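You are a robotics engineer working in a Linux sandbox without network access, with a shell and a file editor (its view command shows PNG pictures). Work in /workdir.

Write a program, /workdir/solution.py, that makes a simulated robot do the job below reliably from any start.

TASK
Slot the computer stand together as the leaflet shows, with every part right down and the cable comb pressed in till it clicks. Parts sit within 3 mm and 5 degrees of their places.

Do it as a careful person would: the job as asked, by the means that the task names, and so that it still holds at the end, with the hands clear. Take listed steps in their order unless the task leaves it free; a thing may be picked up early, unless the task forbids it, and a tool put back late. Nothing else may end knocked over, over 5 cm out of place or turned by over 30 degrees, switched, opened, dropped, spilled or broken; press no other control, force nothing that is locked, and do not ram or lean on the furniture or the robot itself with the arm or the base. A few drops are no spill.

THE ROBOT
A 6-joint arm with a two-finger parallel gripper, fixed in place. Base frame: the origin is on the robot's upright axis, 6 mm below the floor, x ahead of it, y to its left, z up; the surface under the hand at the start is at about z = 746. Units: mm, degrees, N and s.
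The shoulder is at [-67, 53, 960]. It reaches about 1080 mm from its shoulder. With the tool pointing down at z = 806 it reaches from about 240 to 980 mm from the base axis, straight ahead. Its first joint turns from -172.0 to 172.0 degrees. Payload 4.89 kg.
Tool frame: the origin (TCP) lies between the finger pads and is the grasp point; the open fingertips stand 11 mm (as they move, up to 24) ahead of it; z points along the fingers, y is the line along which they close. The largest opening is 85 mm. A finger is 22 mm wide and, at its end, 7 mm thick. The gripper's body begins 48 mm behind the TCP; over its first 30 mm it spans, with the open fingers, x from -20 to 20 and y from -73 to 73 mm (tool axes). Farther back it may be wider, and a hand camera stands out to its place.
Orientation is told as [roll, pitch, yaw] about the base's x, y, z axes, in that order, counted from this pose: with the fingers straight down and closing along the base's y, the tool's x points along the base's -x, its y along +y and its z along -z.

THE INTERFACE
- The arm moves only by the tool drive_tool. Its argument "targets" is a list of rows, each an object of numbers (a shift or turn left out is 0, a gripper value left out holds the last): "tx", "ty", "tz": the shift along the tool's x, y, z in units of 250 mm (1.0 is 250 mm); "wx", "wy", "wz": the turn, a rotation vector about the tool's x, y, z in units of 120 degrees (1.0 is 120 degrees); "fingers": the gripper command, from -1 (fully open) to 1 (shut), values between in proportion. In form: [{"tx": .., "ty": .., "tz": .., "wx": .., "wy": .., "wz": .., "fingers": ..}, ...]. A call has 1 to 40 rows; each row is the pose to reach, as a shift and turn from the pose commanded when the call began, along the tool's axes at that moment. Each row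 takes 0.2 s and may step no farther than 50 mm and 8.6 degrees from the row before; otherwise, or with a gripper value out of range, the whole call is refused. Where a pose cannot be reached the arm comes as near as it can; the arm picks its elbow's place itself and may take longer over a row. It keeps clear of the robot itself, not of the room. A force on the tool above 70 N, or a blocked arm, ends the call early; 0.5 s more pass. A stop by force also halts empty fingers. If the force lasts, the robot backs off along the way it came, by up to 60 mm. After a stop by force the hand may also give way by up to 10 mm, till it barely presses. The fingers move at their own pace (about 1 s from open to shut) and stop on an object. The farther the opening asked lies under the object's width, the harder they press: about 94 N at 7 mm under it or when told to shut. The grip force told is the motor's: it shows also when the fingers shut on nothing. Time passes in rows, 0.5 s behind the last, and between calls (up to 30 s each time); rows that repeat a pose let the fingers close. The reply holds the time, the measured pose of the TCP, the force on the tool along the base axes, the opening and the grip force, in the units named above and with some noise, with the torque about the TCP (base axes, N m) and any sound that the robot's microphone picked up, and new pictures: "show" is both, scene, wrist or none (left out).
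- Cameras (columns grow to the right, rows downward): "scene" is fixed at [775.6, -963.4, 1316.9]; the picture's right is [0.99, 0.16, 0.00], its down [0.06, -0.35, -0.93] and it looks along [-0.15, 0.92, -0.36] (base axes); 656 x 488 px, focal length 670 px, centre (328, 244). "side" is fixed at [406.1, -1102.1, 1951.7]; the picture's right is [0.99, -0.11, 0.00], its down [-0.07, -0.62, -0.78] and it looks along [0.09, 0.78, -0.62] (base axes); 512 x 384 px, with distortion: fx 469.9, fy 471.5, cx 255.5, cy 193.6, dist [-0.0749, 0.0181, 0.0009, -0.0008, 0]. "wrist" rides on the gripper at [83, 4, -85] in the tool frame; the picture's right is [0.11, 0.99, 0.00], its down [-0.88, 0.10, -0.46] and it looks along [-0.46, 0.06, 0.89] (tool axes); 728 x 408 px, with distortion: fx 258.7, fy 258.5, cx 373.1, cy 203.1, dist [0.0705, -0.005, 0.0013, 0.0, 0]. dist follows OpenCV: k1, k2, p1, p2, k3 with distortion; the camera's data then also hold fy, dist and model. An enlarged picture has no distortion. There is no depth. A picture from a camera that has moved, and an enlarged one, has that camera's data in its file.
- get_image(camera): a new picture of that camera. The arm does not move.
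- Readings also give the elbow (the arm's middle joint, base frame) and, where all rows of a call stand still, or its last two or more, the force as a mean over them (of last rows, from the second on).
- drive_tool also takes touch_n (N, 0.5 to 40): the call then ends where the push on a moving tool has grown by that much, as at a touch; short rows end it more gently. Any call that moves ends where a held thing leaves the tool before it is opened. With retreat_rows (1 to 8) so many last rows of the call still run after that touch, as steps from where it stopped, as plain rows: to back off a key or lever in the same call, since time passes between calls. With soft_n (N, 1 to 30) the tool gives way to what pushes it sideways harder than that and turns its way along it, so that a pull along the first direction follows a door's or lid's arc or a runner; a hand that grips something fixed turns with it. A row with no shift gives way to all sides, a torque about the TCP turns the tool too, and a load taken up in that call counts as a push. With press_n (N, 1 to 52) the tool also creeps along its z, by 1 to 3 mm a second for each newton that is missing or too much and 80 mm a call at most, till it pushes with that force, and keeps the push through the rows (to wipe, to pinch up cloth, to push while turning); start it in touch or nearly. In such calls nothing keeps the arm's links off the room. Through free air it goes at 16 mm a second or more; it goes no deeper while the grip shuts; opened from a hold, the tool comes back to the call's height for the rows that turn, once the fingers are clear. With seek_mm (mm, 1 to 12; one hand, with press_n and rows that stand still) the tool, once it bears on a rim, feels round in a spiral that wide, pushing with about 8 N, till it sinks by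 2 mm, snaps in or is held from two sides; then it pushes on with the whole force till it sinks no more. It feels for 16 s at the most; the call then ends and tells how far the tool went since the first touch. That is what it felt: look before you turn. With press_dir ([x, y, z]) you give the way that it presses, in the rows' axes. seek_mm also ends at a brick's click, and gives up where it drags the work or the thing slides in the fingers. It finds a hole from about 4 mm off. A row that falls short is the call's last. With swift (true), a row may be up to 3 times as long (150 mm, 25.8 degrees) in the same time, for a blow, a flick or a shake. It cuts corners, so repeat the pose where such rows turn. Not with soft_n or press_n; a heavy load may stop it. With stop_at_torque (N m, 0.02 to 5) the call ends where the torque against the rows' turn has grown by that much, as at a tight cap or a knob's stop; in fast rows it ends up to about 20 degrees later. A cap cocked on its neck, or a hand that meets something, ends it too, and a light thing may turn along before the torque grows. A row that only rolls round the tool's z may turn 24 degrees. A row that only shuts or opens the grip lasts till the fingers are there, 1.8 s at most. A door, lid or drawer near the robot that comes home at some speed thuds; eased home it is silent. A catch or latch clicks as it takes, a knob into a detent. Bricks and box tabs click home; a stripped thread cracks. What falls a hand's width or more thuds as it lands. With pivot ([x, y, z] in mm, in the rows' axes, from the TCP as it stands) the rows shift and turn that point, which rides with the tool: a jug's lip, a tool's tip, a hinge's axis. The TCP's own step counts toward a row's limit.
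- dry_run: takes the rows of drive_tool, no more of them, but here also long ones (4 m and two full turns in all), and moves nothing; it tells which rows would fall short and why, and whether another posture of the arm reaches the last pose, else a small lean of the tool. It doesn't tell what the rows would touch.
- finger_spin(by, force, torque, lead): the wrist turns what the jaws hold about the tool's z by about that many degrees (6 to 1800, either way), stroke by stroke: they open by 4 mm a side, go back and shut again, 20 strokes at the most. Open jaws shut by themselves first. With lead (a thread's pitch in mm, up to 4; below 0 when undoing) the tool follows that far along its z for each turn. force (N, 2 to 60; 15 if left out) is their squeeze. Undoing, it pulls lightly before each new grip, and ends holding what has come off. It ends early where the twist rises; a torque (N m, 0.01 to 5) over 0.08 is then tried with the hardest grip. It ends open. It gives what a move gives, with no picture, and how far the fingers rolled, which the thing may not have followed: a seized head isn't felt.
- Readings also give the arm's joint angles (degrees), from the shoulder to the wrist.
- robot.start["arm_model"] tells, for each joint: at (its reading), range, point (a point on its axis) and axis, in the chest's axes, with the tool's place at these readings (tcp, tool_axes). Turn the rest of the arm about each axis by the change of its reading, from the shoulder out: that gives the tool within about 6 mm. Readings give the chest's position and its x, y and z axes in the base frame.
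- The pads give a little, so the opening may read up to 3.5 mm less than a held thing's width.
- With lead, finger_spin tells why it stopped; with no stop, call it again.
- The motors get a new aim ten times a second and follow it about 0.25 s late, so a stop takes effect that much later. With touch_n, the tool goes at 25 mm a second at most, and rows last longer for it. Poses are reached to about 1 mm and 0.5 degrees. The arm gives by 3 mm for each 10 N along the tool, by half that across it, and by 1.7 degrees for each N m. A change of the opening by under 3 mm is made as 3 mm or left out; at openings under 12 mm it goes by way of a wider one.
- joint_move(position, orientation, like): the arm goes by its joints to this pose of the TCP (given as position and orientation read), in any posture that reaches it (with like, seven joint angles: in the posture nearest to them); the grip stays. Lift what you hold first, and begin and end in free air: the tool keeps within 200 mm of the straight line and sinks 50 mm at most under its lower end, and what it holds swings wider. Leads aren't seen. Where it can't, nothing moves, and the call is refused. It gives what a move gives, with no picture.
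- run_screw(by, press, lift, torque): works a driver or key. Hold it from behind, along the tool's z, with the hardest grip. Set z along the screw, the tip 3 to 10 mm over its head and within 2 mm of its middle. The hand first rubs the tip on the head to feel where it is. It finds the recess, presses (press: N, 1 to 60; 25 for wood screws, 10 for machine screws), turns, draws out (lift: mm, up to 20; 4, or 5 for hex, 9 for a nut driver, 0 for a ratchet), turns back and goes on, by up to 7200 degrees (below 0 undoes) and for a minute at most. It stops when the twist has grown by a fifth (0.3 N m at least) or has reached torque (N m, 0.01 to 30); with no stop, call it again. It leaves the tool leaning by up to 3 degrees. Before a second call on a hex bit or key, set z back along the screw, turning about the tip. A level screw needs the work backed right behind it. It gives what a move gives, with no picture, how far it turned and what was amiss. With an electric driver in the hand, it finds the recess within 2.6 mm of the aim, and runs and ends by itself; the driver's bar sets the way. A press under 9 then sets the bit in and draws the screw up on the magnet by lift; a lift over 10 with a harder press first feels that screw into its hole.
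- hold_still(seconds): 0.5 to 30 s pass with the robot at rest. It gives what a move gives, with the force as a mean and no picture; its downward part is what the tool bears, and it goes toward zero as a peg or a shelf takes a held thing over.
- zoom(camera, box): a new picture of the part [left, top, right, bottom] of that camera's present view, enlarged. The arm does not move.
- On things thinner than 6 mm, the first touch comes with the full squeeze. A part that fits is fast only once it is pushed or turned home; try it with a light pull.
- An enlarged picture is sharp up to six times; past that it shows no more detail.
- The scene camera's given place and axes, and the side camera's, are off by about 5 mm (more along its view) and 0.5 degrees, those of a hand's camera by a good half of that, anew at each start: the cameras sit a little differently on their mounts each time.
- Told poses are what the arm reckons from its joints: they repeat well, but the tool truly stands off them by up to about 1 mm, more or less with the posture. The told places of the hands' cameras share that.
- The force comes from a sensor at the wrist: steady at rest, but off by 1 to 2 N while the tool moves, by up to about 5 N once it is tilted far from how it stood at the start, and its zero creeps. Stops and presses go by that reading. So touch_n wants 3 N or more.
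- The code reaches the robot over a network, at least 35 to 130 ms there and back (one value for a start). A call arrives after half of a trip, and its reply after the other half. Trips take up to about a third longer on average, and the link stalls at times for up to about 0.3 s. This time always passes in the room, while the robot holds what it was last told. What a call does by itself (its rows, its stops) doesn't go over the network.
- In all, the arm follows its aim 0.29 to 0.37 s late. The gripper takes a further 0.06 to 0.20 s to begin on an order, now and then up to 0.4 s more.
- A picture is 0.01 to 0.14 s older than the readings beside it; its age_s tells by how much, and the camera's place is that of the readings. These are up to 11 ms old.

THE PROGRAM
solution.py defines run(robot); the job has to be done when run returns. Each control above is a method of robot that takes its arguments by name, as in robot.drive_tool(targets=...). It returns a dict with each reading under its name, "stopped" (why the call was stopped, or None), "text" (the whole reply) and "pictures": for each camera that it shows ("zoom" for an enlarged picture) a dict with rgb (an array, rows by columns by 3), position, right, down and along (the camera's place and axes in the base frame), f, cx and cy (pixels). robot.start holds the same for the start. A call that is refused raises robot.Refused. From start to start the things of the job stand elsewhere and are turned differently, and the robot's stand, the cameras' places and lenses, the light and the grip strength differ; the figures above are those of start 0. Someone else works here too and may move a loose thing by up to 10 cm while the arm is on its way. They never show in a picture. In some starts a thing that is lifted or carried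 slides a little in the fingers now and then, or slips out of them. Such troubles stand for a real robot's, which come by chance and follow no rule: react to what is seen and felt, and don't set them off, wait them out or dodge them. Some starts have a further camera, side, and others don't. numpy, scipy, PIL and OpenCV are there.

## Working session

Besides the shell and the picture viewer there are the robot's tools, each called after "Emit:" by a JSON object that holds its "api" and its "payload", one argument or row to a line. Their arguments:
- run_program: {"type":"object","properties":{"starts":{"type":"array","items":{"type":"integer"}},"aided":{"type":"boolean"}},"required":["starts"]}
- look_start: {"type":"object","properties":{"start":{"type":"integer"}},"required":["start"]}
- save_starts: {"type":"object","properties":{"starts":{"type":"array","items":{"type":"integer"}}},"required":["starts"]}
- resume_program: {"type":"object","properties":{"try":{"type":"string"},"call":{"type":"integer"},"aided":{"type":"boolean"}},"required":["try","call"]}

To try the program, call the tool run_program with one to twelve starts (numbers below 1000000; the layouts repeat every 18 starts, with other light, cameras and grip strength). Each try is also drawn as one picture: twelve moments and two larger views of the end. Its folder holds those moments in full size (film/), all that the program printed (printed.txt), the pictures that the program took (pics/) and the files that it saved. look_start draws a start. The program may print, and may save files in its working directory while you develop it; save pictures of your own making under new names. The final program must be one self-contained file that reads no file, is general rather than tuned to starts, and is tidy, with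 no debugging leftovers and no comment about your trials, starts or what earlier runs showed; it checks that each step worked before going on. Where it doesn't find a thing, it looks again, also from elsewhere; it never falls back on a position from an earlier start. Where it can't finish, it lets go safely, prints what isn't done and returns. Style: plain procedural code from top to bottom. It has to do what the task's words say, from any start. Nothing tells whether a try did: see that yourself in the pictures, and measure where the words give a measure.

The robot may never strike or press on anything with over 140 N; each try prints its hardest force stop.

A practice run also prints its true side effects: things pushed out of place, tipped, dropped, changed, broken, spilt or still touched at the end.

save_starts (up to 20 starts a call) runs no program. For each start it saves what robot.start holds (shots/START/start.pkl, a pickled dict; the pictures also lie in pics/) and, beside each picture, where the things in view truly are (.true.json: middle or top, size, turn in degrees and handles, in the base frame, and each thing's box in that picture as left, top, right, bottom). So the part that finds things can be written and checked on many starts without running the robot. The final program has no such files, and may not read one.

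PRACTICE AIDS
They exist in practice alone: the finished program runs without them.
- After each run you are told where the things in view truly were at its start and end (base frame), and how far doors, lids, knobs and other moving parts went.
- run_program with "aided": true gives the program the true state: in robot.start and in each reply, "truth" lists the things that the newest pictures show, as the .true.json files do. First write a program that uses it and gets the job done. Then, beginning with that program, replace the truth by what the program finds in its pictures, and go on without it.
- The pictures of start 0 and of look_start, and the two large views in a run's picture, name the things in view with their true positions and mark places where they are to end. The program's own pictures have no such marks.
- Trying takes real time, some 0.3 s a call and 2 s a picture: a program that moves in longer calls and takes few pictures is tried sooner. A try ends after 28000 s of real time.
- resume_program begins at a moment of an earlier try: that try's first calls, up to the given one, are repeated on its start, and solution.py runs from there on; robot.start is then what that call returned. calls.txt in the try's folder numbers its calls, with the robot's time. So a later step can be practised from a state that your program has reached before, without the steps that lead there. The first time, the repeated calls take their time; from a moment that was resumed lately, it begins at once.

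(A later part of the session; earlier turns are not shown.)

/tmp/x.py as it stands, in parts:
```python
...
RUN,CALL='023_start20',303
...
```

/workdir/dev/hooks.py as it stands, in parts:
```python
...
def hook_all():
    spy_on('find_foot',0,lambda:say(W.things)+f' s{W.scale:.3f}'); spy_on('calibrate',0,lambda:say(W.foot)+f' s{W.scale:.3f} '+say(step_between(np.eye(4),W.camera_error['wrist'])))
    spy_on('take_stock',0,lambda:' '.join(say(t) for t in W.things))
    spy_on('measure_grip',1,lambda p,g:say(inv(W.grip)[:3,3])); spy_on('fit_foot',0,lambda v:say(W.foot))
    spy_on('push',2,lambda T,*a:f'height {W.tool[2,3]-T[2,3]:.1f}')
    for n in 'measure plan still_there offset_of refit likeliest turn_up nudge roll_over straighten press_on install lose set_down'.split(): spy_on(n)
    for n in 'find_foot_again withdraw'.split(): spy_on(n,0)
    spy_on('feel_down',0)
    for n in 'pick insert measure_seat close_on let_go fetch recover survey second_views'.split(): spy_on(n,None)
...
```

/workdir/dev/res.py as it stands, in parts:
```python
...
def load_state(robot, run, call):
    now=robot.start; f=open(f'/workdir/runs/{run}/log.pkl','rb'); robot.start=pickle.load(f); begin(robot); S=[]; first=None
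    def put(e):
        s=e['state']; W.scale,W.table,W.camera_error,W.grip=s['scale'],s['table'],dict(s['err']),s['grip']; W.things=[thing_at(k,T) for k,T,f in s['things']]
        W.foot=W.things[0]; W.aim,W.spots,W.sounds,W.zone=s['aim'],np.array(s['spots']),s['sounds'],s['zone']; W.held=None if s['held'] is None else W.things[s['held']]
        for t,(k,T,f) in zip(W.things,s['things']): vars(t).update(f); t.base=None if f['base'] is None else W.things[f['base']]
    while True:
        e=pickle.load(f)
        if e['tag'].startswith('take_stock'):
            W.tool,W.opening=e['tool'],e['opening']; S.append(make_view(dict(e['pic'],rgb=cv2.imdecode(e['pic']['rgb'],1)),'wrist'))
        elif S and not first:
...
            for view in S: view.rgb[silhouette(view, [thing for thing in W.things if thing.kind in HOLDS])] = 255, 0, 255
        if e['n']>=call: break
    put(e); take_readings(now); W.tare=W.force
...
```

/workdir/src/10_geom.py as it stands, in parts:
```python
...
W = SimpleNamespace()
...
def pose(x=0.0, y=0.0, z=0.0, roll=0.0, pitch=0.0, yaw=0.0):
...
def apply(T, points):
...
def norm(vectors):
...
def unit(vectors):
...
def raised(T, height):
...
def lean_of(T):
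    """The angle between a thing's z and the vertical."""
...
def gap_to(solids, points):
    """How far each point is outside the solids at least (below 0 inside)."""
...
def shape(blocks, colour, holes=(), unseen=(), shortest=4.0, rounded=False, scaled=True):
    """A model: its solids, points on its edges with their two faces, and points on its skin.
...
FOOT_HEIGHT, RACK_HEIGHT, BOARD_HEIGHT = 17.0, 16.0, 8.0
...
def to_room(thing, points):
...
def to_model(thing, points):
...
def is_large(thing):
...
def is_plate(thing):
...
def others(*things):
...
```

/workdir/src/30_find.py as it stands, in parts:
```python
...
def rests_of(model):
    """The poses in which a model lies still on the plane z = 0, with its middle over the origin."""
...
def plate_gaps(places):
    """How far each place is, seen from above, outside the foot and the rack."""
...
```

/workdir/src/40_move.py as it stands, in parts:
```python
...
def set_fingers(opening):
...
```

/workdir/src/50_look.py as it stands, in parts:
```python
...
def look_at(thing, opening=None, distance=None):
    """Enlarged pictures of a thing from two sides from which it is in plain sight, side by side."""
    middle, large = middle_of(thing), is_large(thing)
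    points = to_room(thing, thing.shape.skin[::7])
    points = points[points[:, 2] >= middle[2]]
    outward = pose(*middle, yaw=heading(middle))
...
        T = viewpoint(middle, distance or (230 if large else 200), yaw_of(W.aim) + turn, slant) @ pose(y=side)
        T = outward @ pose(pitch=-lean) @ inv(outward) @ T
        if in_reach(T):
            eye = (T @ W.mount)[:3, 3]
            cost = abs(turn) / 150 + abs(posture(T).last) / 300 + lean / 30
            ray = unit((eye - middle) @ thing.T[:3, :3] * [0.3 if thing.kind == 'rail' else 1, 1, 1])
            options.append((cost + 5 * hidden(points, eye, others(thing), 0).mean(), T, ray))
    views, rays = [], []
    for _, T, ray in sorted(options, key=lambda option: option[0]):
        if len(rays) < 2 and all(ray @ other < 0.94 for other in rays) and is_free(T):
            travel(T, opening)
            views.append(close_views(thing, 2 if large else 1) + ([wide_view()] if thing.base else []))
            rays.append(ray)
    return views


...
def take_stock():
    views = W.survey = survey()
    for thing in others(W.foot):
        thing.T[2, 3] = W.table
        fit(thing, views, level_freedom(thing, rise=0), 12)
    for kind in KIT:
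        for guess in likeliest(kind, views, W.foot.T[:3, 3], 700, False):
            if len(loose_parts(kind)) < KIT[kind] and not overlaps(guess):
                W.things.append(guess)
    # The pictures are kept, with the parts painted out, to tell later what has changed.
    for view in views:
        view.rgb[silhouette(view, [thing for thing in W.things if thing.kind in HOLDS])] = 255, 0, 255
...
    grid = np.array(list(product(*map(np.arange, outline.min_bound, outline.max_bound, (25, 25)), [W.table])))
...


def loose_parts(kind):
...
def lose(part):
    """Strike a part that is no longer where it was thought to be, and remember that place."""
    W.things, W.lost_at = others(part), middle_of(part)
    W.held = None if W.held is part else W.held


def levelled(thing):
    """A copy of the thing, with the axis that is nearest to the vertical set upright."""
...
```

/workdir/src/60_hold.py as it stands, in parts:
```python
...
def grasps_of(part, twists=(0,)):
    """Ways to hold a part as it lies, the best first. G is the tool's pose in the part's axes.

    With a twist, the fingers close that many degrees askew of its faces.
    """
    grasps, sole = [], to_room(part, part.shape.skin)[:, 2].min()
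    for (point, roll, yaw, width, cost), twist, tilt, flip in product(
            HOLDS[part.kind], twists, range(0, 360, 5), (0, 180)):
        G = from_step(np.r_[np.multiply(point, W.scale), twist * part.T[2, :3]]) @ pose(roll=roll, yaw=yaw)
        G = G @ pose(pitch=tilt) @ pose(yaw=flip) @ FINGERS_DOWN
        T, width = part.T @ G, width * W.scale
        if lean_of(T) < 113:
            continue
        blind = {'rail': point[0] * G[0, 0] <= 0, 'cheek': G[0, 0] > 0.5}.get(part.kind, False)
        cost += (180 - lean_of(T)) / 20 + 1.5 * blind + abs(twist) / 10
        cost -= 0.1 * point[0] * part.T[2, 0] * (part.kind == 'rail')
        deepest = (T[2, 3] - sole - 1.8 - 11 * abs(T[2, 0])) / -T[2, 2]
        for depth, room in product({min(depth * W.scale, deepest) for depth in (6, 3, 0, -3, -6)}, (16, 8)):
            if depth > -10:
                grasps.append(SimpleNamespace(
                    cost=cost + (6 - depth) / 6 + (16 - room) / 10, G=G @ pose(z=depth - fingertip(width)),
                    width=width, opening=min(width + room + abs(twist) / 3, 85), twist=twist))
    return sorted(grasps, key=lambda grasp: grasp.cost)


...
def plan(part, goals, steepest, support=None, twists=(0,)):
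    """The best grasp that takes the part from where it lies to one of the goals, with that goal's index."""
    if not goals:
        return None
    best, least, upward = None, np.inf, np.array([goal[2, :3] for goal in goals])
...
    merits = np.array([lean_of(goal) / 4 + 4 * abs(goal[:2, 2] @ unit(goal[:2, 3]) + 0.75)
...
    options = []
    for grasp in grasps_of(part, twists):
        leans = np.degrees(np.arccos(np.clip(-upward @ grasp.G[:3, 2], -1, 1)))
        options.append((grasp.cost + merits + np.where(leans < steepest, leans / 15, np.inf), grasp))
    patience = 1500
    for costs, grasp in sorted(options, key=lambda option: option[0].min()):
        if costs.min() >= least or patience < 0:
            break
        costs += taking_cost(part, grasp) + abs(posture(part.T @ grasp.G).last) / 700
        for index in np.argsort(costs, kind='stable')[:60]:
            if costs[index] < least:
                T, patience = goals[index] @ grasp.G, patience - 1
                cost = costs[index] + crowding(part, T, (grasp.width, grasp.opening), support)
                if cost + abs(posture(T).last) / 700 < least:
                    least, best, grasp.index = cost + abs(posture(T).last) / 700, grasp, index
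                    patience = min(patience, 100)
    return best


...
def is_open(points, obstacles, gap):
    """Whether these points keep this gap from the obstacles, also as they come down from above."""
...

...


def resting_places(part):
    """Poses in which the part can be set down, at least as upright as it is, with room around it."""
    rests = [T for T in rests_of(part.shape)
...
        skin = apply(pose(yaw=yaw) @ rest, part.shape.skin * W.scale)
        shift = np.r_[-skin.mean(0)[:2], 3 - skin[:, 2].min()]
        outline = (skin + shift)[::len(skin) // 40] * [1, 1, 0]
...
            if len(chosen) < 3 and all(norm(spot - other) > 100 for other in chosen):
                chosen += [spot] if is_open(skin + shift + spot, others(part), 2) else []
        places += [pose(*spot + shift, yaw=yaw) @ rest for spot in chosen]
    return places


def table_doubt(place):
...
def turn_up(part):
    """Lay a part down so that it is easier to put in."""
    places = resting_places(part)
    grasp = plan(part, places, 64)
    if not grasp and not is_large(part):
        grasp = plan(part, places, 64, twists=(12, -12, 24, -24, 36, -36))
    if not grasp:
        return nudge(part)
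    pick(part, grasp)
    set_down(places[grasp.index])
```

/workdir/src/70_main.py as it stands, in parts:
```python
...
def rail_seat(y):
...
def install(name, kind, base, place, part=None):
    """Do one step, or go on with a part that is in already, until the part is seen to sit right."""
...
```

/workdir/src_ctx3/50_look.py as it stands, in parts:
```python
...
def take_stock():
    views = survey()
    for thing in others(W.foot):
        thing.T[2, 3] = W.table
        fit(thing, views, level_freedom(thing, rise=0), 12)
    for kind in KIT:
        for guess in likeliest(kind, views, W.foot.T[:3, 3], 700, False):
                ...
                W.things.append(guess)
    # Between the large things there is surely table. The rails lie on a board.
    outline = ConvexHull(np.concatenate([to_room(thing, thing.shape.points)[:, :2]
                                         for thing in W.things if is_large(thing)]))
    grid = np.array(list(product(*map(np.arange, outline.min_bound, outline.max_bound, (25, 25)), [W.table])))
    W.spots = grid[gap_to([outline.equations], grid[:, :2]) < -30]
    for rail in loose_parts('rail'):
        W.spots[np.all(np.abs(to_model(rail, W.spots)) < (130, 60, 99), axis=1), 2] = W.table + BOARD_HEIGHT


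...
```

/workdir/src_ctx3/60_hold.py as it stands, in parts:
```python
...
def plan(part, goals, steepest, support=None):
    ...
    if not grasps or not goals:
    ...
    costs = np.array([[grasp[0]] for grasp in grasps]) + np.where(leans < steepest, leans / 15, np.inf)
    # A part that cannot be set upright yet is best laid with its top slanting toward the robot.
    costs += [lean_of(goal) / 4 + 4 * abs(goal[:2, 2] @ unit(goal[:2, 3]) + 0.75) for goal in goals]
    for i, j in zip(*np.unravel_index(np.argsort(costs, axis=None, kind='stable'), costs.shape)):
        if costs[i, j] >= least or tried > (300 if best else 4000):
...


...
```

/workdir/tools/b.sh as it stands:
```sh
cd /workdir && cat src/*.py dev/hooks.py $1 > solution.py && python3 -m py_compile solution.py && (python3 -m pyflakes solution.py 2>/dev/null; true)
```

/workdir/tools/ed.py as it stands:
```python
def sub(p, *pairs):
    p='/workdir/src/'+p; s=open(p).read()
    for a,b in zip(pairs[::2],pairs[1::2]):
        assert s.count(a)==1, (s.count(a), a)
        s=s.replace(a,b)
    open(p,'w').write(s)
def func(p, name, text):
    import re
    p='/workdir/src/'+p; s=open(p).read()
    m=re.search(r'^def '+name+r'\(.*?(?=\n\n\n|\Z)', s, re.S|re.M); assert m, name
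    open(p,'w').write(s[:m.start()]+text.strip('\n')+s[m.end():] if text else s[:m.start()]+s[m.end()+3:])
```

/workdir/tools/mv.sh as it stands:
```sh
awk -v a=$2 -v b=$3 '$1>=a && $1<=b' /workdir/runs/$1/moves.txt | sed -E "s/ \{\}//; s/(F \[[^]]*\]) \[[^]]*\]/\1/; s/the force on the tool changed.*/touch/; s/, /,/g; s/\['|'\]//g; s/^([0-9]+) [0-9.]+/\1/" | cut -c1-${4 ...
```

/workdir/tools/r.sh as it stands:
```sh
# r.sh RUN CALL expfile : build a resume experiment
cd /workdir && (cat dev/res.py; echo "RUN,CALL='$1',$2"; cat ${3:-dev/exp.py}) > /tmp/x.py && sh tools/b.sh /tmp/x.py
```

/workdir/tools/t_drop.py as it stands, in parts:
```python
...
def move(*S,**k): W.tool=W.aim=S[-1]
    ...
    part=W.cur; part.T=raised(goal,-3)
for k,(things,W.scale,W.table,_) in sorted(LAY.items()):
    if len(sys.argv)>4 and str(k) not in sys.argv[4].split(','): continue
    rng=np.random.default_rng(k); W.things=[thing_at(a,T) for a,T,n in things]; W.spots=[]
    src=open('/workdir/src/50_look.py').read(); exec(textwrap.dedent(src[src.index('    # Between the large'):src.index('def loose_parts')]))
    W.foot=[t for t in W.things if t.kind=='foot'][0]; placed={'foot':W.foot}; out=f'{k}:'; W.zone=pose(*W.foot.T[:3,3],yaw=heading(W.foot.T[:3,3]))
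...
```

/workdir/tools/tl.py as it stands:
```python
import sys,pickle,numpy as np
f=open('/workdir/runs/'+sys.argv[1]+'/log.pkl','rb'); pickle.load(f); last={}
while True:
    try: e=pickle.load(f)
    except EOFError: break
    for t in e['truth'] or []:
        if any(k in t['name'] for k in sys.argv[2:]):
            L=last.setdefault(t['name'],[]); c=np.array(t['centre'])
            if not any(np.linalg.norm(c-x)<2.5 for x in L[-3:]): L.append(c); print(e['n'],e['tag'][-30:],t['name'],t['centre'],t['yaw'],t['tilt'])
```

```bash
cd /workdir && cat > /tmp/e.py <<'E'
exec(open('tools/ed.py').read())
func('60_hold.py','roll_over','')
func('60_hold.py','way_to_roll','')
func('60_hold.py','resting_places','''
def ground_at(places):
    """The height of what would bear a part at each place; NaN near an edge."""
    plate, board = plate_gaps(places), gap_to([W.board], places[:, :2])
    return W.table + np.select([plate < -12, plate < 12, board < -5, board < 40],
                               [FOOT_HEIGHT * W.scale, np.nan, BOARD_HEIGHT, np.nan], 0)


def resting_places(part):
    """Poses in which the part can be set down, at least as upright as it is, with room around it."""
    rests = [T for T in rests_of(part.shape)
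             if np.abs(T[2, int(part.kind == 'cheek'):3]).max() > 0.99 and lean_of(T) < lean_of(part.T) + 25]
    beside = [to_room(thing, thing.shape.skin) for thing in others(part) if not is_plate(thing)]
    nearest, places = KDTree(np.concatenate([[(0, 0, 0)], *beside])[:, :2]), []
    for rest, yaw in product(rests, np.arange(0, 360, 24) + W.random.uniform(0, 24)):
        skin = apply(pose(yaw=yaw) @ rest, part.shape.skin * W.scale)
        shift = np.r_[-skin.mean(0)[:2], 3 - skin[:, 2].min()]
        outline = (skin + shift)[::len(skin) // 40] * [1, 1, 0]
        sole = W.spots[:, None] + outline * (0.8 if part.kind == 'cheek' and lean_of(rest) < 1 else 0.5)
        ground = ground_at(sole.reshape(-1, 3)).reshape(sole.shape[:2])
        room = nearest.query((W.spots[:, None] + outline)[..., :2], distance_upper_bound=70)[0].min(1)
        merit = np.minimum(room, 70) - np.abs(norm(W.spots[:, :2]) - 650) / 8 + W.random.uniform(0, 15, len(room))
        good, chosen = (np.ptp(ground, axis=1) == 0) & (room > 10), []
        for spot in np.c_[W.spots[:, :2], ground[:, 0]][good][np.argsort(-merit[good])]:
            if len(chosen) < 3 and all(norm(spot - other) > 100 for other in chosen):
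                chosen += [spot] if is_open(skin + shift + spot, others(part), 2) else []
        places += [pose(*spot + shift, yaw=yaw) @ rest for spot in chosen]
    return places
''')
sub('60_hold.py','''    roll = part.kind == 'rail' and way_to_roll(part, part.T)
    if roll:
        return roll_over(part, *roll)
    places = resting_places(part)
    if part.kind == 'rail':
        places = [T for T in places if lean_of(T) < 1 or way_to_roll(part, raised(T, -3))] or places
''','''    places = resting_places(part)
''','''    # A part that cannot be set upright yet is best laid with its top slanting toward the robot.
    merits = np.array([lean_of(goal) / 4 + 4 * abs(goal[:2, 2] @ unit(goal[:2, 3]) + 0.75) for goal in goals])
''','''    # A part that cannot be set upright yet is best left with its top toward the robot, and a rail on its end.
    merits = np.array([lean_of(goal) / 4 + 4 * abs(goal[:2, 2] @ unit(goal[:2, 3]) + 0.75)
                       - 14 * abs(goal[2, 0]) * (part.kind == 'rail') for goal in goals])
''','''    W.held = None
    set_fingers(W.opening + 6)
    move(W.aim @ pose(z=-25), stride=5)
''','''    W.held = None
    set_fingers(W.room)
    move(W.aim @ pose(z=-30), stride=5)
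''')
sub('50_look.py','''    # Between the large things there is surely table. The rails lie on a board.
    outline = ConvexHull(np.concatenate([to_room(thing, thing.shape.points)[:, :2]
                                         for thing in W.things if is_large(thing)]))
''','''    # Between the large things there is surely table, and between the rails their board.
    outline, board = (ConvexHull(np.concatenate([to_room(thing, thing.shape.points)[:, :2] for thing in things]))
                      for things in (filter(is_large, W.things), loose_parts('rail') or [W.foot]))
''','''    W.spots = grid[gap_to([outline.equations], grid[:, :2]) < -30]
    for rail in loose_parts('rail'):
        W.spots[np.all(np.abs(to_model(rail, W.spots)) < (130, 60, 99), axis=1), 2] = W.table + BOARD_HEIGHT
''','''    W.spots, W.board = grid[gap_to([outline.equations], grid[:, :2]) < -30], board.equations
''','''    options = []
    for turn, (slant, side), lean in product(range(-150, 181, 30), ((5, 50), (24, 0), (5, -50)), (0, 15, 30, 42)):
''','''    options, leans = [], (42, 55) if large and abs(thing.T[2, 0]) > 0.7 else (0, 15, 30, 42)
    for turn, (slant, side), lean in product(range(-150, 181, 30), ((5, 50), (24, 0), (5, -50)), leans):
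''')
E
python3 /tmp/e.py; sed -i "s/first=1; put(e); W.survey=S/first=1; put(e); W.survey=S; W.board=ConvexHull(np.concatenate([to_room(t,t.shape.points)[:,:2] for t in loose_parts('rail')])).equations/" dev/res.py
cat > dev/exp.py <<'E'
def _run(robot):
    load_state(robot, RUN, CALL)
    install('middle rail','rail',W.foot,rail_seat(0))
E
python3 - <<'E'
s=open('/workdir/tools/t_drop.py').read()
a=s.index("    if part.kind=='rail':\n        a="); b=s.index("for k,(things")
open('/workdir/tools/t_drop.py','w').write(s[:a]+s[b:])
E
sh tools/r.sh 023_start20 303; (timeout 560 python3 tools/t_drop.py rail 1 path 0,2,4,6,8,10,12,14,16 > /tmp/d1.txt 2>&1 &) 
```

```text
(no output)
```

Emit:
{"api": "resume_program", "payload": {
  "try": "023_start20",
  "call": 303,
  "aided": true
}}

```text
start 20: the program ran to its end; ended at 612 s after 66 calls; force stops 0; side effects: none; picture: runs/036_start20/film.png
truly, at the start (base frame, mm): stand foot middle [592.0, 427.0, 753.0], turned 138.0 degrees; side cheek middle [277.0, 668.0, 805.0], turned -43.0 degrees; side cheek middle [311.0, 636.0, 805.0], turned -43.0 degrees; slotted rail middle [790.0, 156.0, 764.0], turned -134.0 degrees; plain rail middle [686.0, 247.0, 764.0], turned 46.0 degrees; slotted rail middle [725.0, 206.0, 764.0], turned -143.0 degrees; front stop middle [418.0, 330.0, 764.0], turned 106.0 degrees; front stop middle [387.0, 566.0, 770.0], turned 137.0 degrees; rest pad middle [141.0, 647.0, 756.0], turned -146.0 degrees; rest pad middle [346.0, 604.0, 761.0], turned 137.0 degrees; cable comb middle [403.0, 419.0, 755.0], turned 98.0 degrees; cheek rack middle [335.0, 613.0, 753.0], turned -43.0 degrees
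truly, at the end (base frame, mm): stand foot middle [591.0, 426.0, 753.0], turned 138.0 degrees; side cheek middle [526.0, 485.0, 806.0], turned 138.0 degrees; side cheek middle [658.0, 366.0, 806.0], turned 138.0 degrees; slotted rail middle [790.0, 156.0, 764.0], turned -133.0 degrees; plain rail middle [592.0, 425.0, 824.0], turned -42.0 degrees; slotted rail middle [725.0, 206.0, 764.0], turned -143.0 degrees; front stop middle [418.0, 330.0, 764.0], turned 106.0 degrees; front stop middle [387.0, 566.0, 770.0], turned 137.0 degrees; rest pad middle [141.0, 647.0, 756.0], turned -146.0 degrees; rest pad middle [346.0, 604.0, 761.0], turned 137.0 degrees; cable comb middle [613.0, 450.0, 764.0], turned -42.0 degrees; computer stand leaflet middle [735.0, 636.0, 878.0], turned -40.0 degrees; rail board middle [732.0, 213.0, 749.0], turned -41.0 degrees; cheek rack middle [335.0, 614.0, 753.0], turned -43.0 degrees
```

```bash
cd /workdir && d=$(ls -d runs/*_start20 | tail -1); echo $d; cat $d/dbg.txt | cut -c1-150 | head -50; cat /tmp/d1.txt
```

```text
runs/036_start20
6     measure rail(561,283,760 l90 s0.00 m0.78 h0.00 e0.77 true-0+0-0) -> True
6   plan rail(561,283,760 l90 s0.00 m0.78 h0.00 e0.77 true-0+0-0)
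6     plan rail(561,283,760 l90 s0.00 m0.78 h0.00 e0.77 true-0+0-0) -> grasp at <-52,18,-11.2> w22 o38 tw0 #193
8       still_there rail(558,283,760 l90 s0.00 m0.74 h0.00 e0.53 true+3-0-0) -> True
14       still_there rail(561,282,757 l90 s0.00 m0.64 h0.00 e0.61 true+0-0+3) -> True
19       measure_grip rail(310,507,912 l90 s0.00 m0.80 h0.00 e0.61 true+1+0+0) [-54.4  20.4 -11. ]
26     set_down <314,496,885.3>
26   turn_up rail(312,507,882 l90 s0.00 m0.80 h0.00 e0.61 true+2-1-0) 3s
33     measure rail(313,506,881 l90 s0.00 m0.90 h0.02 e0.93 true+1-0+1) -> True
33   plan rail(313,506,881 l90 s0.00 m0.90 h0.02 e0.93 true+1-0+1) -> grasp at <-119,0,13.2> w19 o35 tw0 #1
36     still_there rail(313,506,881 l90 s0.00 m0.93 h0.00 e0.90 true+1-0+1) -> True
41     still_there rail(313,507,881 l90 s0.00 m0.92 h0.00 e0.88 true+0-1+1) -> True
46       fit_foot -> True foot(591,425,753 l0 s0.00 m0.83 h0.68 e0.72 true+0+1+0)
47       measure_grip rail(590,427,874 l0 s0.00 m0.91 h0.00 e0.88 true+1+0+0) [-118.8   -0.    13. ]
47       refit cheek(657,366,805 l0 s0.00 m0.48 h0.00 e0.68 true+1+0+1)
47       refit cheek(525,484,805 l1 s0.00 m0.65 h0.00 e0.63 true-0+2+1)
49     feel_down -> 7.9
55     push <503,504,847.9> 42 -> True height -0.5
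66     fit_foot -> True foot(591,425,753 l0 s0.00 m0.75 h0.57 e0.50 true-0+1+0)
66   offset_of rail(591,426,824 l0 s0.00 m0.91 h0.00 e0.88 true+1-1-0) -> [-0.6  0.3  0.5 -0.  -0.2 -0.1]
66 install middle rail -> rail(591,426,824 l0 s0.00 m0.91 h0.00 e0.88 true+1-1-0) 8s
66 real 76.66 robot 68.71 cpu 8.41 pics 24 clock 611.1
0: g. g. g.  2: g. g. .  4: g. g. g.  
```

```bash
cd /workdir && cat > /tmp/e.py <<'E'
exec(open('tools/ed.py').read())
sub('60_hold.py',"cost -= 0.1 * point[0] * part.T[2, 0] * (part.kind == 'rail')","cost -= 0.1 * point[0] * np.clip(part.T[2, 0], -0.3, 0.3) * (part.kind == 'rail')")
E
python3 /tmp/e.py; sleep 100; cat /tmp/d1.txt; (timeout 450 python3 tools/t_drop.py stop,pad 1 in 1,3,5,7 > /tmp/d2.txt 2>&1 &) ; timeout 450 python3 tools/t_drop.py rail 1 next 1,3,5,7,9; cat /tmp/d2.txt; sh tools/b.sh
```

```text
0: g. g. g.  2: g. g. .  4: g. g. g.  6: g. . pg.  8: . . g.  10: . g. .  12: g. g. g.  1: p. g. g.  3: pg. pg. g.  5: pg. pgg. .  7: pg. pg. ppg.  9: N(359,-91) pgg. g.  {'.': 14, 'N': 1} time 17.0 119.0
1: N(59,-16) N(52,-35) N(-40,-3) pN(-61,85)  
```

Emit:
{"api": "run_program", "payload": {
  "starts": [1,2,4,6,15,16],
  "aided": true
}}

```text
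start 1: the program ran to its end; ended at 764 s after 531 calls; force stops 0; side effects: none; picture: runs/037_start1/film.png
truly, at the start (base frame, mm): stand foot middle [603.0, 426.0, 739.0], turned -73.0 degrees; side cheek middle [380.0, 729.0, 794.0], turned -68.0 degrees; side cheek middle [399.0, 683.0, 794.0], turned -68.0 degrees; slotted rail middle [794.0, 148.0, 750.0], turned -152.0 degrees; plain rail middle [754.0, 208.0, 750.0], turned -157.0 degrees; slotted rail middle [758.0, 261.0, 750.0], turned 18.0 degrees; front stop middle [408.0, 401.0, 751.0], turned -12.0 degrees; front stop middle [440.0, 581.0, 757.0], turned 112.0 degrees; rest pad middle [577.0, 803.0, 742.0], turned -123.0 degrees; rest pad middle [418.0, 637.0, 748.0], turned 112.0 degrees; cable comb middle [609.0, 595.0, 741.0], turned -99.0 degrees; cheek rack middle [412.0, 651.0, 739.0], turned -68.0 degrees
truly, at the end (base frame, mm): stand foot middle [603.0, 426.0, 739.0], turned -73.0 degrees; side cheek middle [575.0, 517.0, 795.0], turned -73.0 degrees; side cheek middle [631.0, 335.0, 795.0], turned -73.0 degrees; slotted rail middle [668.0, 446.0, 838.0], turned -73.0 degrees; plain rail middle [603.0, 426.0, 815.0], turned -73.0 degrees; slotted rail middle [538.0, 406.0, 792.0], turned 107.0 degrees; front stop middle [522.0, 458.0, 814.0], turned 107.0 degrees; front stop middle [554.0, 353.0, 814.0], turned 108.0 degrees; rest pad middle [684.0, 393.0, 851.0], turned 107.0 degrees; rest pad middle [652.0, 498.0, 851.0], turned 107.0 degrees; cable comb middle [569.0, 416.0, 751.0], turned -73.0 degrees; cheek rack middle [412.0, 651.0, 739.0], turned -68.0 degrees
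solution.py:522: RuntimeWarning: overflow encountered in cast
  return view, shade, np.array(distances, np.float16)
The stand is together.

start 2: the program ran to its end; ended at 1007 s after 674 calls; force stops 0; side effects: none; picture: runs/037_start2/film.png
truly, at the start (base frame, mm): stand foot middle [592.0, 427.0, 753.0], turned 138.0 degrees; side cheek middle [277.0, 668.0, 805.0], turned -43.0 degrees; side cheek middle [311.0, 636.0, 805.0], turned -43.0 degrees; slotted rail middle [790.0, 156.0, 764.0], turned -134.0 degrees; plain rail middle [686.0, 247.0, 764.0], turned 46.0 degrees; slotted rail middle [725.0, 206.0, 764.0], turned -143.0 degrees; front stop middle [418.0, 330.0, 764.0], turned 106.0 degrees; front stop middle [387.0, 566.0, 770.0], turned 137.0 degrees; rest pad middle [141.0, 647.0, 756.0], turned -146.0 degrees; rest pad middle [346.0, 604.0, 761.0], turned 137.0 degrees; cable comb middle [403.0, 419.0, 755.0], turned 98.0 degrees; cheek rack middle [335.0, 613.0, 753.0], turned -43.0 degrees
truly, at the end (base frame, mm): stand foot middle [593.0, 427.0, 753.0], turned 138.0 degrees; side cheek middle [528.0, 485.0, 806.0], turned 138.0 degrees; side cheek middle [660.0, 366.0, 806.0], turned 138.0 degrees; slotted rail middle [552.0, 378.0, 846.0], turned -42.0 degrees; plain rail middle [594.0, 426.0, 824.0], turned -42.0 degrees; slotted rail middle [636.0, 473.0, 803.0], turned 138.0 degrees; front stop middle [675.0, 439.0, 823.0], turned -42.0 degrees; front stop middle [598.0, 508.0, 823.0], turned -42.0 degrees; rest pad middle [513.0, 413.0, 858.0], turned 138.0 degrees; rest pad middle [590.0, 343.0, 858.0], turned -42.0 degrees; cable comb middle [615.0, 451.0, 764.0], turned -42.0 degrees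; rail board middle [732.0, 213.0, 749.0], turned -41.0 degrees; computer stand leaflet middle [735.0, 635.0, 878.0], turned -40.0 degrees
The stand is together.

start 4: the program ran to its end; ended at 674 s after 473 calls; force stops 0; side effects: none; picture: runs/037_start4/film.png
truly, at the start (base frame, mm): stand foot middle [638.0, 378.0, 755.0], turned -72.0 degrees; side cheek middle [351.0, 603.0, 807.0], turned -46.0 degrees; side cheek middle [385.0, 569.0, 807.0], turned -46.0 degrees; slotted rail middle [815.0, 136.0, 766.0], turned -120.0 degrees; plain rail middle [777.0, 160.0, 766.0], turned 66.0 degrees; slotted rail middle [854.0, 95.0, 766.0], turned 54.0 degrees; front stop middle [476.0, 313.0, 766.0], turned -17.0 degrees; front stop middle [458.0, 494.0, 771.0], turned 134.0 degrees; rest pad middle [627.0, 658.0, 757.0], turned 123.0 degrees; rest pad middle [418.0, 535.0, 763.0], turned 134.0 degrees; cable comb middle [703.0, 454.0, 772.0], turned 1.0 degrees; cheek rack middle [408.0, 545.0, 754.0], turned -46.0 degrees
truly, at the end (base frame, mm): stand foot middle [640.0, 379.0, 755.0], turned -72.0 degrees; side cheek middle [611.0, 465.0, 808.0], turned -72.0 degrees; side cheek middle [668.0, 293.0, 808.0], turned -71.0 degrees; slotted rail middle [579.0, 358.0, 805.0], turned -72.0 degrees; plain rail middle [640.0, 379.0, 827.0], turned -72.0 degrees; slotted rail middle [701.0, 399.0, 849.0], turned 108.0 degrees; front stop middle [562.0, 408.0, 826.0], turned 108.0 degrees; front stop middle [595.0, 309.0, 826.0], turned 109.0 degrees; rest pad middle [718.0, 350.0, 861.0], turned -72.0 degrees; rest pad middle [685.0, 449.0, 861.0], turned -72.0 degrees; cable comb middle [608.0, 368.0, 766.0], turned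 108.0 degrees; cheek rack middle [408.0, 545.0, 754.0], turned -46.0 degrees
The stand is together.

start 6: the program ran to its end; ended at 647 s after 463 calls; force stops 0; side effects: none; picture: runs/037_start6/film.png
truly, at the start (base frame, mm): stand foot middle [460.0, 680.0, 757.0], turned 66.0 degrees; side cheek middle [150.0, 891.0, 813.0], turned -45.0 degrees; side cheek middle [185.0, 855.0, 813.0], turned -45.0 degrees; slotted rail middle [676.0, 535.0, 769.0], turned -110.0 degrees; plain rail middle [730.0, 506.0, 769.0], turned -109.0 degrees; slotted rail middle [596.0, 543.0, 769.0], turned 86.0 degrees; front stop middle [81.0, 699.0, 769.0], turned -87.0 degrees; front stop middle [263.0, 776.0, 775.0], turned 135.0 degrees; rest pad middle [164.0, 654.0, 760.0], turned -16.0 degrees; rest pad middle [220.0, 819.0, 766.0], turned 135.0 degrees; cable comb middle [279.0, 612.0, 759.0], turned 44.0 degrees
truly, at the end (base frame, mm): stand foot middle [460.0, 681.0, 757.0], turned 66.0 degrees; side cheek middle [421.0, 593.0, 814.0], turned 66.0 degrees; side cheek middle [499.0, 767.0, 814.0], turned 66.0 degrees; slotted rail middle [398.0, 708.0, 857.0], turned -114.0 degrees; plain rail middle [460.0, 680.0, 833.0], turned -114.0 degrees; slotted rail middle [523.0, 653.0, 810.0], turned 66.0 degrees; front stop middle [500.0, 602.0, 832.0], turned -114.0 degrees; front stop middle [546.0, 703.0, 832.0], turned 66.0 degrees; rest pad middle [376.0, 658.0, 870.0], turned 66.0 degrees; rest pad middle [420.0, 759.0, 870.0], turned 66.0 degrees; cable comb middle [492.0, 666.0, 769.0], turned 66.0 degrees; cheek rack middle [210.0, 830.0, 757.0], turned -45.0 degrees
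solution.py:522: RuntimeWarning: overflow encountered in cast
  return view, shade, np.array(distances, np.float16)
The stand is together.

start 15: the program ran to its end; ended at 726 s after 532 calls; force stops 0; side effects: none; picture: runs/037_start15/film.png
truly, at the start (base frame, mm): stand foot middle [688.0, 379.0, 749.0], turned -43.0 degrees; side cheek middle [392.0, 641.0, 808.0], turned -44.0 degrees; side cheek middle [431.0, 603.0, 808.0], turned -44.0 degrees; slotted rail middle [816.0, 120.0, 761.0], turned 44.0 degrees; plain rail middle [786.0, 165.0, 761.0], turned -140.0 degrees; slotted rail middle [871.0, 113.0, 761.0], turned -137.0 degrees; front stop middle [494.0, 337.0, 761.0], turned 109.0 degrees; front stop middle [517.0, 521.0, 768.0], turned 136.0 degrees; rest pad middle [517.0, 274.0, 752.0], turned 153.0 degrees; rest pad middle [470.0, 566.0, 758.0], turned -45.0 degrees; cable comb middle [591.0, 372.0, 769.0], turned -119.0 degrees; cheek rack middle [458.0, 577.0, 748.0], turned -44.0 degrees
truly, at the end (base frame, mm): stand foot middle [689.0, 377.0, 749.0], turned -43.0 degrees; side cheek middle [764.0, 307.0, 809.0], turned -43.0 degrees; side cheek middle [615.0, 447.0, 809.0], turned -43.0 degrees; slotted rail middle [639.0, 324.0, 805.0], turned 137.0 degrees; plain rail middle [689.0, 377.0, 830.0], turned 137.0 degrees; slotted rail middle [739.0, 431.0, 855.0], turned 137.0 degrees; front stop middle [683.0, 283.0, 829.0], turned -43.0 degrees; front stop middle [596.0, 364.0, 829.0], turned 137.0 degrees; rest pad middle [782.0, 390.0, 869.0], turned 137.0 degrees; rest pad middle [696.0, 472.0, 869.0], turned -43.0 degrees; cable comb middle [663.0, 350.0, 761.0], turned 137.0 degrees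; rail board middle [832.0, 126.0, 744.0], turned -51.0 degrees; cheek rack middle [458.0, 577.0, 748.0], turned -44.0 degrees
truly, parts that move: door lever turns from 0 (shut) to 40 (open) degrees: -0 at the start, -0 to -0 on the way, -0 at the end
The stand is together.

start 16: the program ran to its end; ended at 826 s after 588 calls; force stops 0; side effects: none; picture: runs/037_start16/film.png
truly, at the start (base frame, mm): stand foot middle [598.0, 379.0, 740.0], turned -53.0 degrees; side cheek middle [374.0, 692.0, 796.0], turned -75.0 degrees; side cheek middle [386.0, 642.0, 796.0], turned -75.0 degrees; slotted rail middle [725.0, 116.0, 751.0], turned -125.0 degrees; plain rail middle [772.0, 98.0, 751.0], turned -122.0 degrees; slotted rail middle [656.0, 145.0, 751.0], turned -139.0 degrees; front stop middle [329.0, 783.0, 751.0], turned 111.0 degrees; front stop middle [414.0, 535.0, 757.0], turned 105.0 degrees; rest pad middle [401.0, 399.0, 742.0], turned -120.0 degrees; rest pad middle [399.0, 593.0, 748.0], turned 105.0 degrees; cable comb middle [473.0, 608.0, 757.0], turned 130.0 degrees; cheek rack middle [395.0, 608.0, 739.0], turned -75.0 degrees; door lever middle [-205.0, 749.0, 1012.0], turned to -0.0 degrees (shut 0.0, open 40.0)
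truly, at the end (base frame, mm): stand foot middle [600.0, 384.0, 740.0], turned -52.0 degrees; side cheek middle [659.0, 308.0, 797.0], turned -52.0 degrees; side cheek middle [541.0, 460.0, 797.0], turned -52.0 degrees; slotted rail middle [655.0, 426.0, 840.0], turned 127.0 degrees; plain rail middle [600.0, 384.0, 816.0], turned 128.0 degrees; slotted rail middle [546.0, 342.0, 793.0], turned 128.0 degrees; front stop middle [512.0, 386.0, 815.0], turned -53.0 degrees; front stop middle [580.0, 298.0, 815.0], turned -53.0 degrees; rest pad middle [689.0, 382.0, 853.0], turned 128.0 degrees; rest pad middle [621.0, 470.0, 853.0], turned -53.0 degrees; cable comb middle [572.0, 362.0, 751.0], turned -52.0 degrees; rail board middle [717.0, 116.0, 735.0], turned -40.0 degrees; computer stand leaflet middle [833.0, 510.0, 864.0], turned -59.0 degrees
truly, parts that move: door lever turns from 0 (shut) to 40 (open) degrees: -0 at the start, -0 to -0 on the way, -0 at the end
The stand is together.
```

```bash
cd /workdir && sh tools/rep.sh 037; cat /tmp/d2.txt
```

```text
== 037_start1
m0.89  s0.994 | off@78[0.1,-0.4,-1.8,0.0,-0.0,0.1] cc@78| fc@117| sc@156| f-0.1 p-4.0 mr@196| !!214 measure_seat it slipped out of the fingers; fr@283| rr@323| fs@356| ss@387| fp@418| !!430 close_on the fingers did not close on it; notthere@438:pad off@482[-1.8,0.0,0.1,0.0,-0.0,0.0] sp@482| off@490[-2.4,-0.3,0.3,0.0,0.2,0.0] p0.3 STRAIGHTEN@506 mr@514| fr@522| rr@530| real 636 robot 483 cpu 97 pics 232 clock 764
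== 037_start15
m0.94  s1.078 | off@78[0.2,-0.2,-1.6,0.0,0.0,-0.0] cc@78| f8.3 p0.7 fc@118| f8.8 f8.7 f8.4 f8.7 f8.8 f9.2 f9.1 f9.3 f9.2 f9.1 p1.0 sc@193| !!208 pick it has moved; off@251[1.2,0.1,-1.5,0.0,0.0,0.1] mr@251| off@293[1.3,0.3,1.3,-0.0,-0.3,-0.0] P!0.4 P!0.4 PRESS_ON@309 fr@317| rr@358| off@391[0.4,-0.6,-2.4,-0.0,-0.0,0.3] fs@391| off@422[-0.2,-0.7,-2.3,-0.0,-0.0,0.5] ss@422| fp@453| sp@484| off@492[0.5,0.1,-1.3,0.0,-0.1,0.1] mr@492| off@500[1.3,0.5,0.5,-0.0,0.2,0.1] p0.5 STRAIGHTEN@515 fr@523| rr@531| real 606 robot 488 cpu 73 pics 212 clock 725
== 037_start16
m0.87  s1.010 | f1.1 P!-1.1 p-0.7 PRESS_ON@93 off@99[0.1,-0.2,-1.3,0.0,0.0,-0.0] cc@99| f12.4 f12.7 f12.2 f12.2 f12.3 f12.5 f12.1 f12.0 f11.9 !!148 insert it did not go into its seat; f0.1 p-2.7 fc@196| f0.2 p-2.4 sc@235| off@275[-1.2,-0.5,0.1,-0.0,-0.3,0.0] mr@275| fr@315| f8.3 p-3.7 !!358 offset_of it did not stay in its seat; f0.5 p-2.6 rr@422| off@455[0.0,0.2,-1.8,-0.0,0.0,0.1] fs@455| ss@489| fp@522| sp@555| off@563[-1.2,-0.2,0.2,-0.0,-0.1,0.1] mr@563| fr@571| off@579[-0.6,-0.3,2.0,0.0,0.7,0.0] PRESS_ON@579 off@587[-1.2,0.0,0.7,-0.0,-0.3,-0.1] rr@587| real 699 robot 575 cpu 78 pics 245 clock 826
== 037_start2
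m0.92  s0.935 | off@79[-0.2,0.1,-1.3,-0.0,-0.0,0.2] cc@79| f5.3 p0.8 fc@118| f2.4 p-0.0 sc@161| off@202[-2.0,0.1,-0.9,-0.0,-0.3,-0.1] p-0.7 STRAIGHTEN@217 mr@225| !!240 measure_seat it slipped out of the fingers; TURN_UP@296 fr@339| !!356 measure_seat it slipped out of the fingers; TURN_UP@406 off@446[1.4,-0.1,-1.1,-0.0,-0.2,0.0] p-1.7 STRAIGHTEN@461 off@469[0.2,-0.0,-1.5,0.0,-0.2,-0.1] rr@469| off@502[-0.0,0.0,0.1,0.0,-0.0,1.2] fs@502| ss@535| fp@567| f1.7 P!1.7 off@602[-0.1,0.4,-1.6,-0.0,-0.0,0.2] sp@602| off@610[-1.9,-0.2,2.0,-0.0,-1.6,0.0] P!0.2 P!0.3 PRESS_ON@626 off@634[-1.4,-0.1,-0.7,0.0,0.2,-0.0] p-0.6 STRAIGHTEN@649 off@657[-0.8,-0.2,-1.2,0.0,-0.2,-0.1] mr@657| off@665[1.2,-0.4,-0.4,0.0,0.1,0.0] fr@665| off@673[0.1,-0.0,-1.5,-0.0,0.1,0.1] rr@673| real 832 robot 667 cpu 115 pics 270 clock 1006
== 037_start4
m0.92  s0.952 | off@79[0.2,-0.4,-1.4,0.0,0.0,-0.3] cc@79| fc@115| sc@152| mr@193| fr@233| rr@273| fs@306| ss@337| fp@369| sp@401| off@409[1.4,-0.0,-0.7,0.0,0.7,0.1] p-0.1 STRAIGHTEN@424 mr@432| off@440[-1.6,-0.1,0.1,-0.0,-0.3,0.0] p0.5 STRAIGHTEN@456 fr@464| rr@472| real 576 robot 453 cpu 71 pics 199 clock 673
== 037_start6
m0.91  s1.002 | !!60 close_on the fingers did not close on it; notthere@67:comb cc@111| fc@149| sc@189| f6.2 p0.2 mr@231| fr@270| f4.7 p-0.2 rr@310| fs@342| ss@375| fp@406| sp@438| mr@446| fr@454| rr@462| real 562 robot 437 cpu 69 pics 201 clock 647
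1: N(59,-16) N(52,-35) N(-40,-3) pN(-61,85)  
```

```bash
cd /workdir; ls runs/037_start16; for d in runs/0{20,21,22,23,37}_*; do grep -B1 "slipped" $d/dbg.txt | grep lose | awk -v d=${d#runs/} '{printf "%s %s %s; ", d,$1,$3}'; done; echo; awk '$1>=99 && $1<=200' runs/037_start16/dbg.txt | grep -v feel_down | cut -c1-150;  awk '$1>=330 && $1<=385' runs/037_start16/dbg.txt | cut -c1-150; echo;  awk '$1>=119 && $1<=195' runs/037_start15/dbg.txt | grep -v feel_down | cut -c1-150
```

```text
calls.txt
dbg.txt
film
film.png
log.pkl
moves.txt
pics
printed.txt
solution.py
021_start1 57 comb(571,416,811; 021_start1 79 comb(570,415,805; 021_start1 172 cheek(420,687,856; 021_start6 89 cheek(498,769,851; 021_start6 651 pad(417,640,899; 022_start15 572 stop(493,338,866; 022_start4 126 cheek(402,575,868; 022_start4 190 rail(777,160,901; 023_start16 196 cheek(609,423,814; 023_start4 201 rail(776,160,901; 037_start1 214 rail(759,260,870; 037_start2 240 rail(724,205,879; 037_start2 356 rail(789,156,897; 
99     fit_foot -> True foot(599,379,740 l0 s0.00 m0.89 h0.80 e0.92 true-0+1+0)
99   offset_of comb(571,358,751 l0 s0.00 m0.93 true+0+0-0) -> [ 0.1 -0.2 -1.3  0.   0.  -0. ]
99 install cable comb -> comb(571,358,751 l0 s0.00 m0.93 true+0+0-0) 3s
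105     measure cheek(387,642,795 l0 s0.00 m0.76 h0.00 e0.68 true-1-0+1) -> True
105   plan cheek(387,642,795 l0 s0.00 m0.76 h0.00 e0.68 true-1-0+1) -> grasp at <8,0,70.3> w9 o25 tw0 #0
108     still_there cheek(386,642,795 l0 s0.00 m0.75 h0.00 e0.67 true-0-0+1) -> True
118       fit_foot -> True foot(599,379,740 l0 s0.00 m0.92 h0.83 e0.94 true+0+1+0)
120       measure_grip cheek(543,456,833 l0 s0.00 m0.70 h0.00 e0.67 true-0-0+1) [ 7.9  0.9 70.1]
148     !! insert Setback it did not go into its seat
151     measure_grip cheek(569,455,828 l0 s0.00 m0.67 h0.00 e0.67 true+1+1-0) [ 7.4  0.8 82.1]
158   set_down <568,454,762.5>
164     measure cheek(569,455,808 l0 s0.00 m0.84 h0.00 e0.72 true-1+0+0) -> True
164   plan cheek(569,455,808 l0 s0.00 m0.84 h0.00 e0.72 true-1+0+0) -> grasp at <8,0,70.3> w9 o25 tw0 #0
167     still_there cheek(568,455,808 l0 s0.00 m0.79 h0.00 e0.67 true-0+0+0) -> True
177       fit_foot -> True foot(599,381,740 l0 s0.00 m0.94 h0.86 e0.96 true-0-0+0)
179       measure_grip cheek(543,457,832 l0 s0.00 m0.65 h0.00 e0.67 true-1+0-0) [ 7.7  1.  70.4]
185     push <548,464,818.6> 42 -> True height -2.7
196     fit_foot -> True foot(599,381,740 l0 s0.00 m0.83 h0.81 e0.77 true+0+0+0)
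196   offset_of cheek(541,458,796 l0 s0.00 m0.65 h0.00 e0.67 true-0-0+1) -> [-0.3  0.1  0.1 -0.1  0.3  0.2]
196 install first cheek -> cheek(541,458,796 l0 s0.00 m0.65 h0.00 e0.67 true-0-0+1) 4s
330     still_there rail(726,115,751 l1 s0.00 m0.91 h0.85 e0.90 true-1+1-0) -> True
337       fit_foot -> True foot(595,378,740 l0 s0.00 m0.94 h0.63 e0.96 true+5+4+0)
339       measure_grip rail(656,422,888 l0 s0.00 m0.86 h0.85 e0.90 true+1+0-0) [45.3 -0.9  9.1]
339       refit cheek(538,455,796 l0 s0.00 m0.54 h0.00 e0.03 true+5+4+1)
339       refit cheek(653,302,796 l0 s0.00 m0.07 h0.00 e0.10 true+5+3+1)
341     feel_down -> 8.3
347     push <624,456,860.7> 42 -> True height -3.7
358     fit_foot -> True foot(601,383,740 l0 s0.00 m0.78 h0.40 e0.23 true-1-1+0)
358     lose rail(654,424,852 l1 s0.00 m0.86 h0.85 e0.90 true-3-4-4)
358     !! offset_of Setback it did not stay in its seat
378       likeliest rail -> [rail(652,420,847 l2 s0.50 m0.70 h0.61 e0.60 true-1-0+1) rail(670,395,848 l3 s0.38 m0.42 h0.01 e0.16 true-19+25+0)] 10s
383       measure rail(652,420,848 l1 s0.00 m0.93 h0.79 e0.92 true-1-0+0) -> True

124     measure cheek(391,641,806 l0 s0.00 m0.81 h0.00 e0.60 true+1-0+2) -> True
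124   plan cheek(391,641,806 l0 s0.00 m0.81 h0.00 e0.60 true+1-0+2) -> grasp at <9,0,73.5> w10 o26 tw0 #0
127     still_there cheek(392,641,806 l0 s0.00 m0.77 h0.00 e0.53 true+0-0+2) -> True
138       fit_foot -> True foot(687,379,748 l0 s0.00 m0.96 h0.88 e0.98 true+1-0+1)
140       measure_grip cheek(763,310,843 l0 s0.00 m0.83 h0.00 e0.53 true+0-1-0) [ 9.4 -0.3 75.5]
182     push <770,316,832.7> 42 -> True height 1.0
193     fit_foot -> True foot(688,378,748 l0 s0.00 m0.90 h0.69 e0.95 true+1-1+1)
193   offset_of cheek(763,308,808 l1 s0.00 m0.83 h0.00 e0.53 true+1-0+2) -> [-0.1  0.  -0.4 -0.1  0.5 -0.1]
193 install second cheek -> cheek(763,308,808 l1 s0.00 m0.83 h0.00 e0.53 true+1-0+2)
```

```bash
cd /workdir && python3 tools/tl.py 037_start16 foot; grep fit_foot runs/037_start16/dbg.txt | cut -c1-110 | sed -n 6,12p; sh tools/mv.sh 037_start16 331 336 160; python3 tools/sh2.py 037_start16:334 037_start16:335 037_start16:336 037_start16:337
```

```text
2 find_foot stand foot [598.0, 379.0, 740.0] -53.0 0
269 install/offset_of stand foot [600.0, 382.0, 740.0] -53.0 0
196     fit_foot -> True foot(599,381,740 l0 s0.00 m0.83 h0.81 e0.77 true+0+0+0)
216       fit_foot -> True foot(600,381,740 l0 s0.00 m0.96 h0.51 e0.97 true-1-0+0)
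235     fit_foot -> True foot(600,381,740 l0 s0.00 m0.88 h0.62 e0.85 true-1-0+0)
256       fit_foot -> True foot(599,381,740 l0 s0.00 m0.95 h0.49 e0.96 true-0-0+0)
275     fit_foot -> True foot(601,381,740 l0 s0.00 m0.93 h0.80 e0.79 true-1+1+0)
297       fit_foot -> True foot(600,382,740 l0 s0.00 m0.94 h0.55 e0.96 true-0+0+0)
315     fit_foot -> True foot(601,381,740 l0 s0.00 m0.83 h0.63 e0.62 true-1+1+0)
331 pick 6 [699.0,79.4,788.1] [-0.7,-0.1,54.7] F [-0.8,-0.2,-0.3] w 20.4 21.9 j7 -59.5 []
332 measure_seat 20 [629.2,458.8,909.7] [0.1,-0.1,-53.2] F [-0.5,-0.6,-0.1] w 20.4 21.9 j7 81.6 []
333 measure_seat 4 [629.4,458.6,909.7] [0.1,0.0,-53.2] F [-0.3,-0.6,0.4] w 20.4 21.8 j7 81.5 []
037_start16 334 install/insert/measure_seat
037_start16 335 install/insert/measure_seat
037_start16 336 install/insert/measure_seat
037_start16 337 install/insert/measure_seat
```

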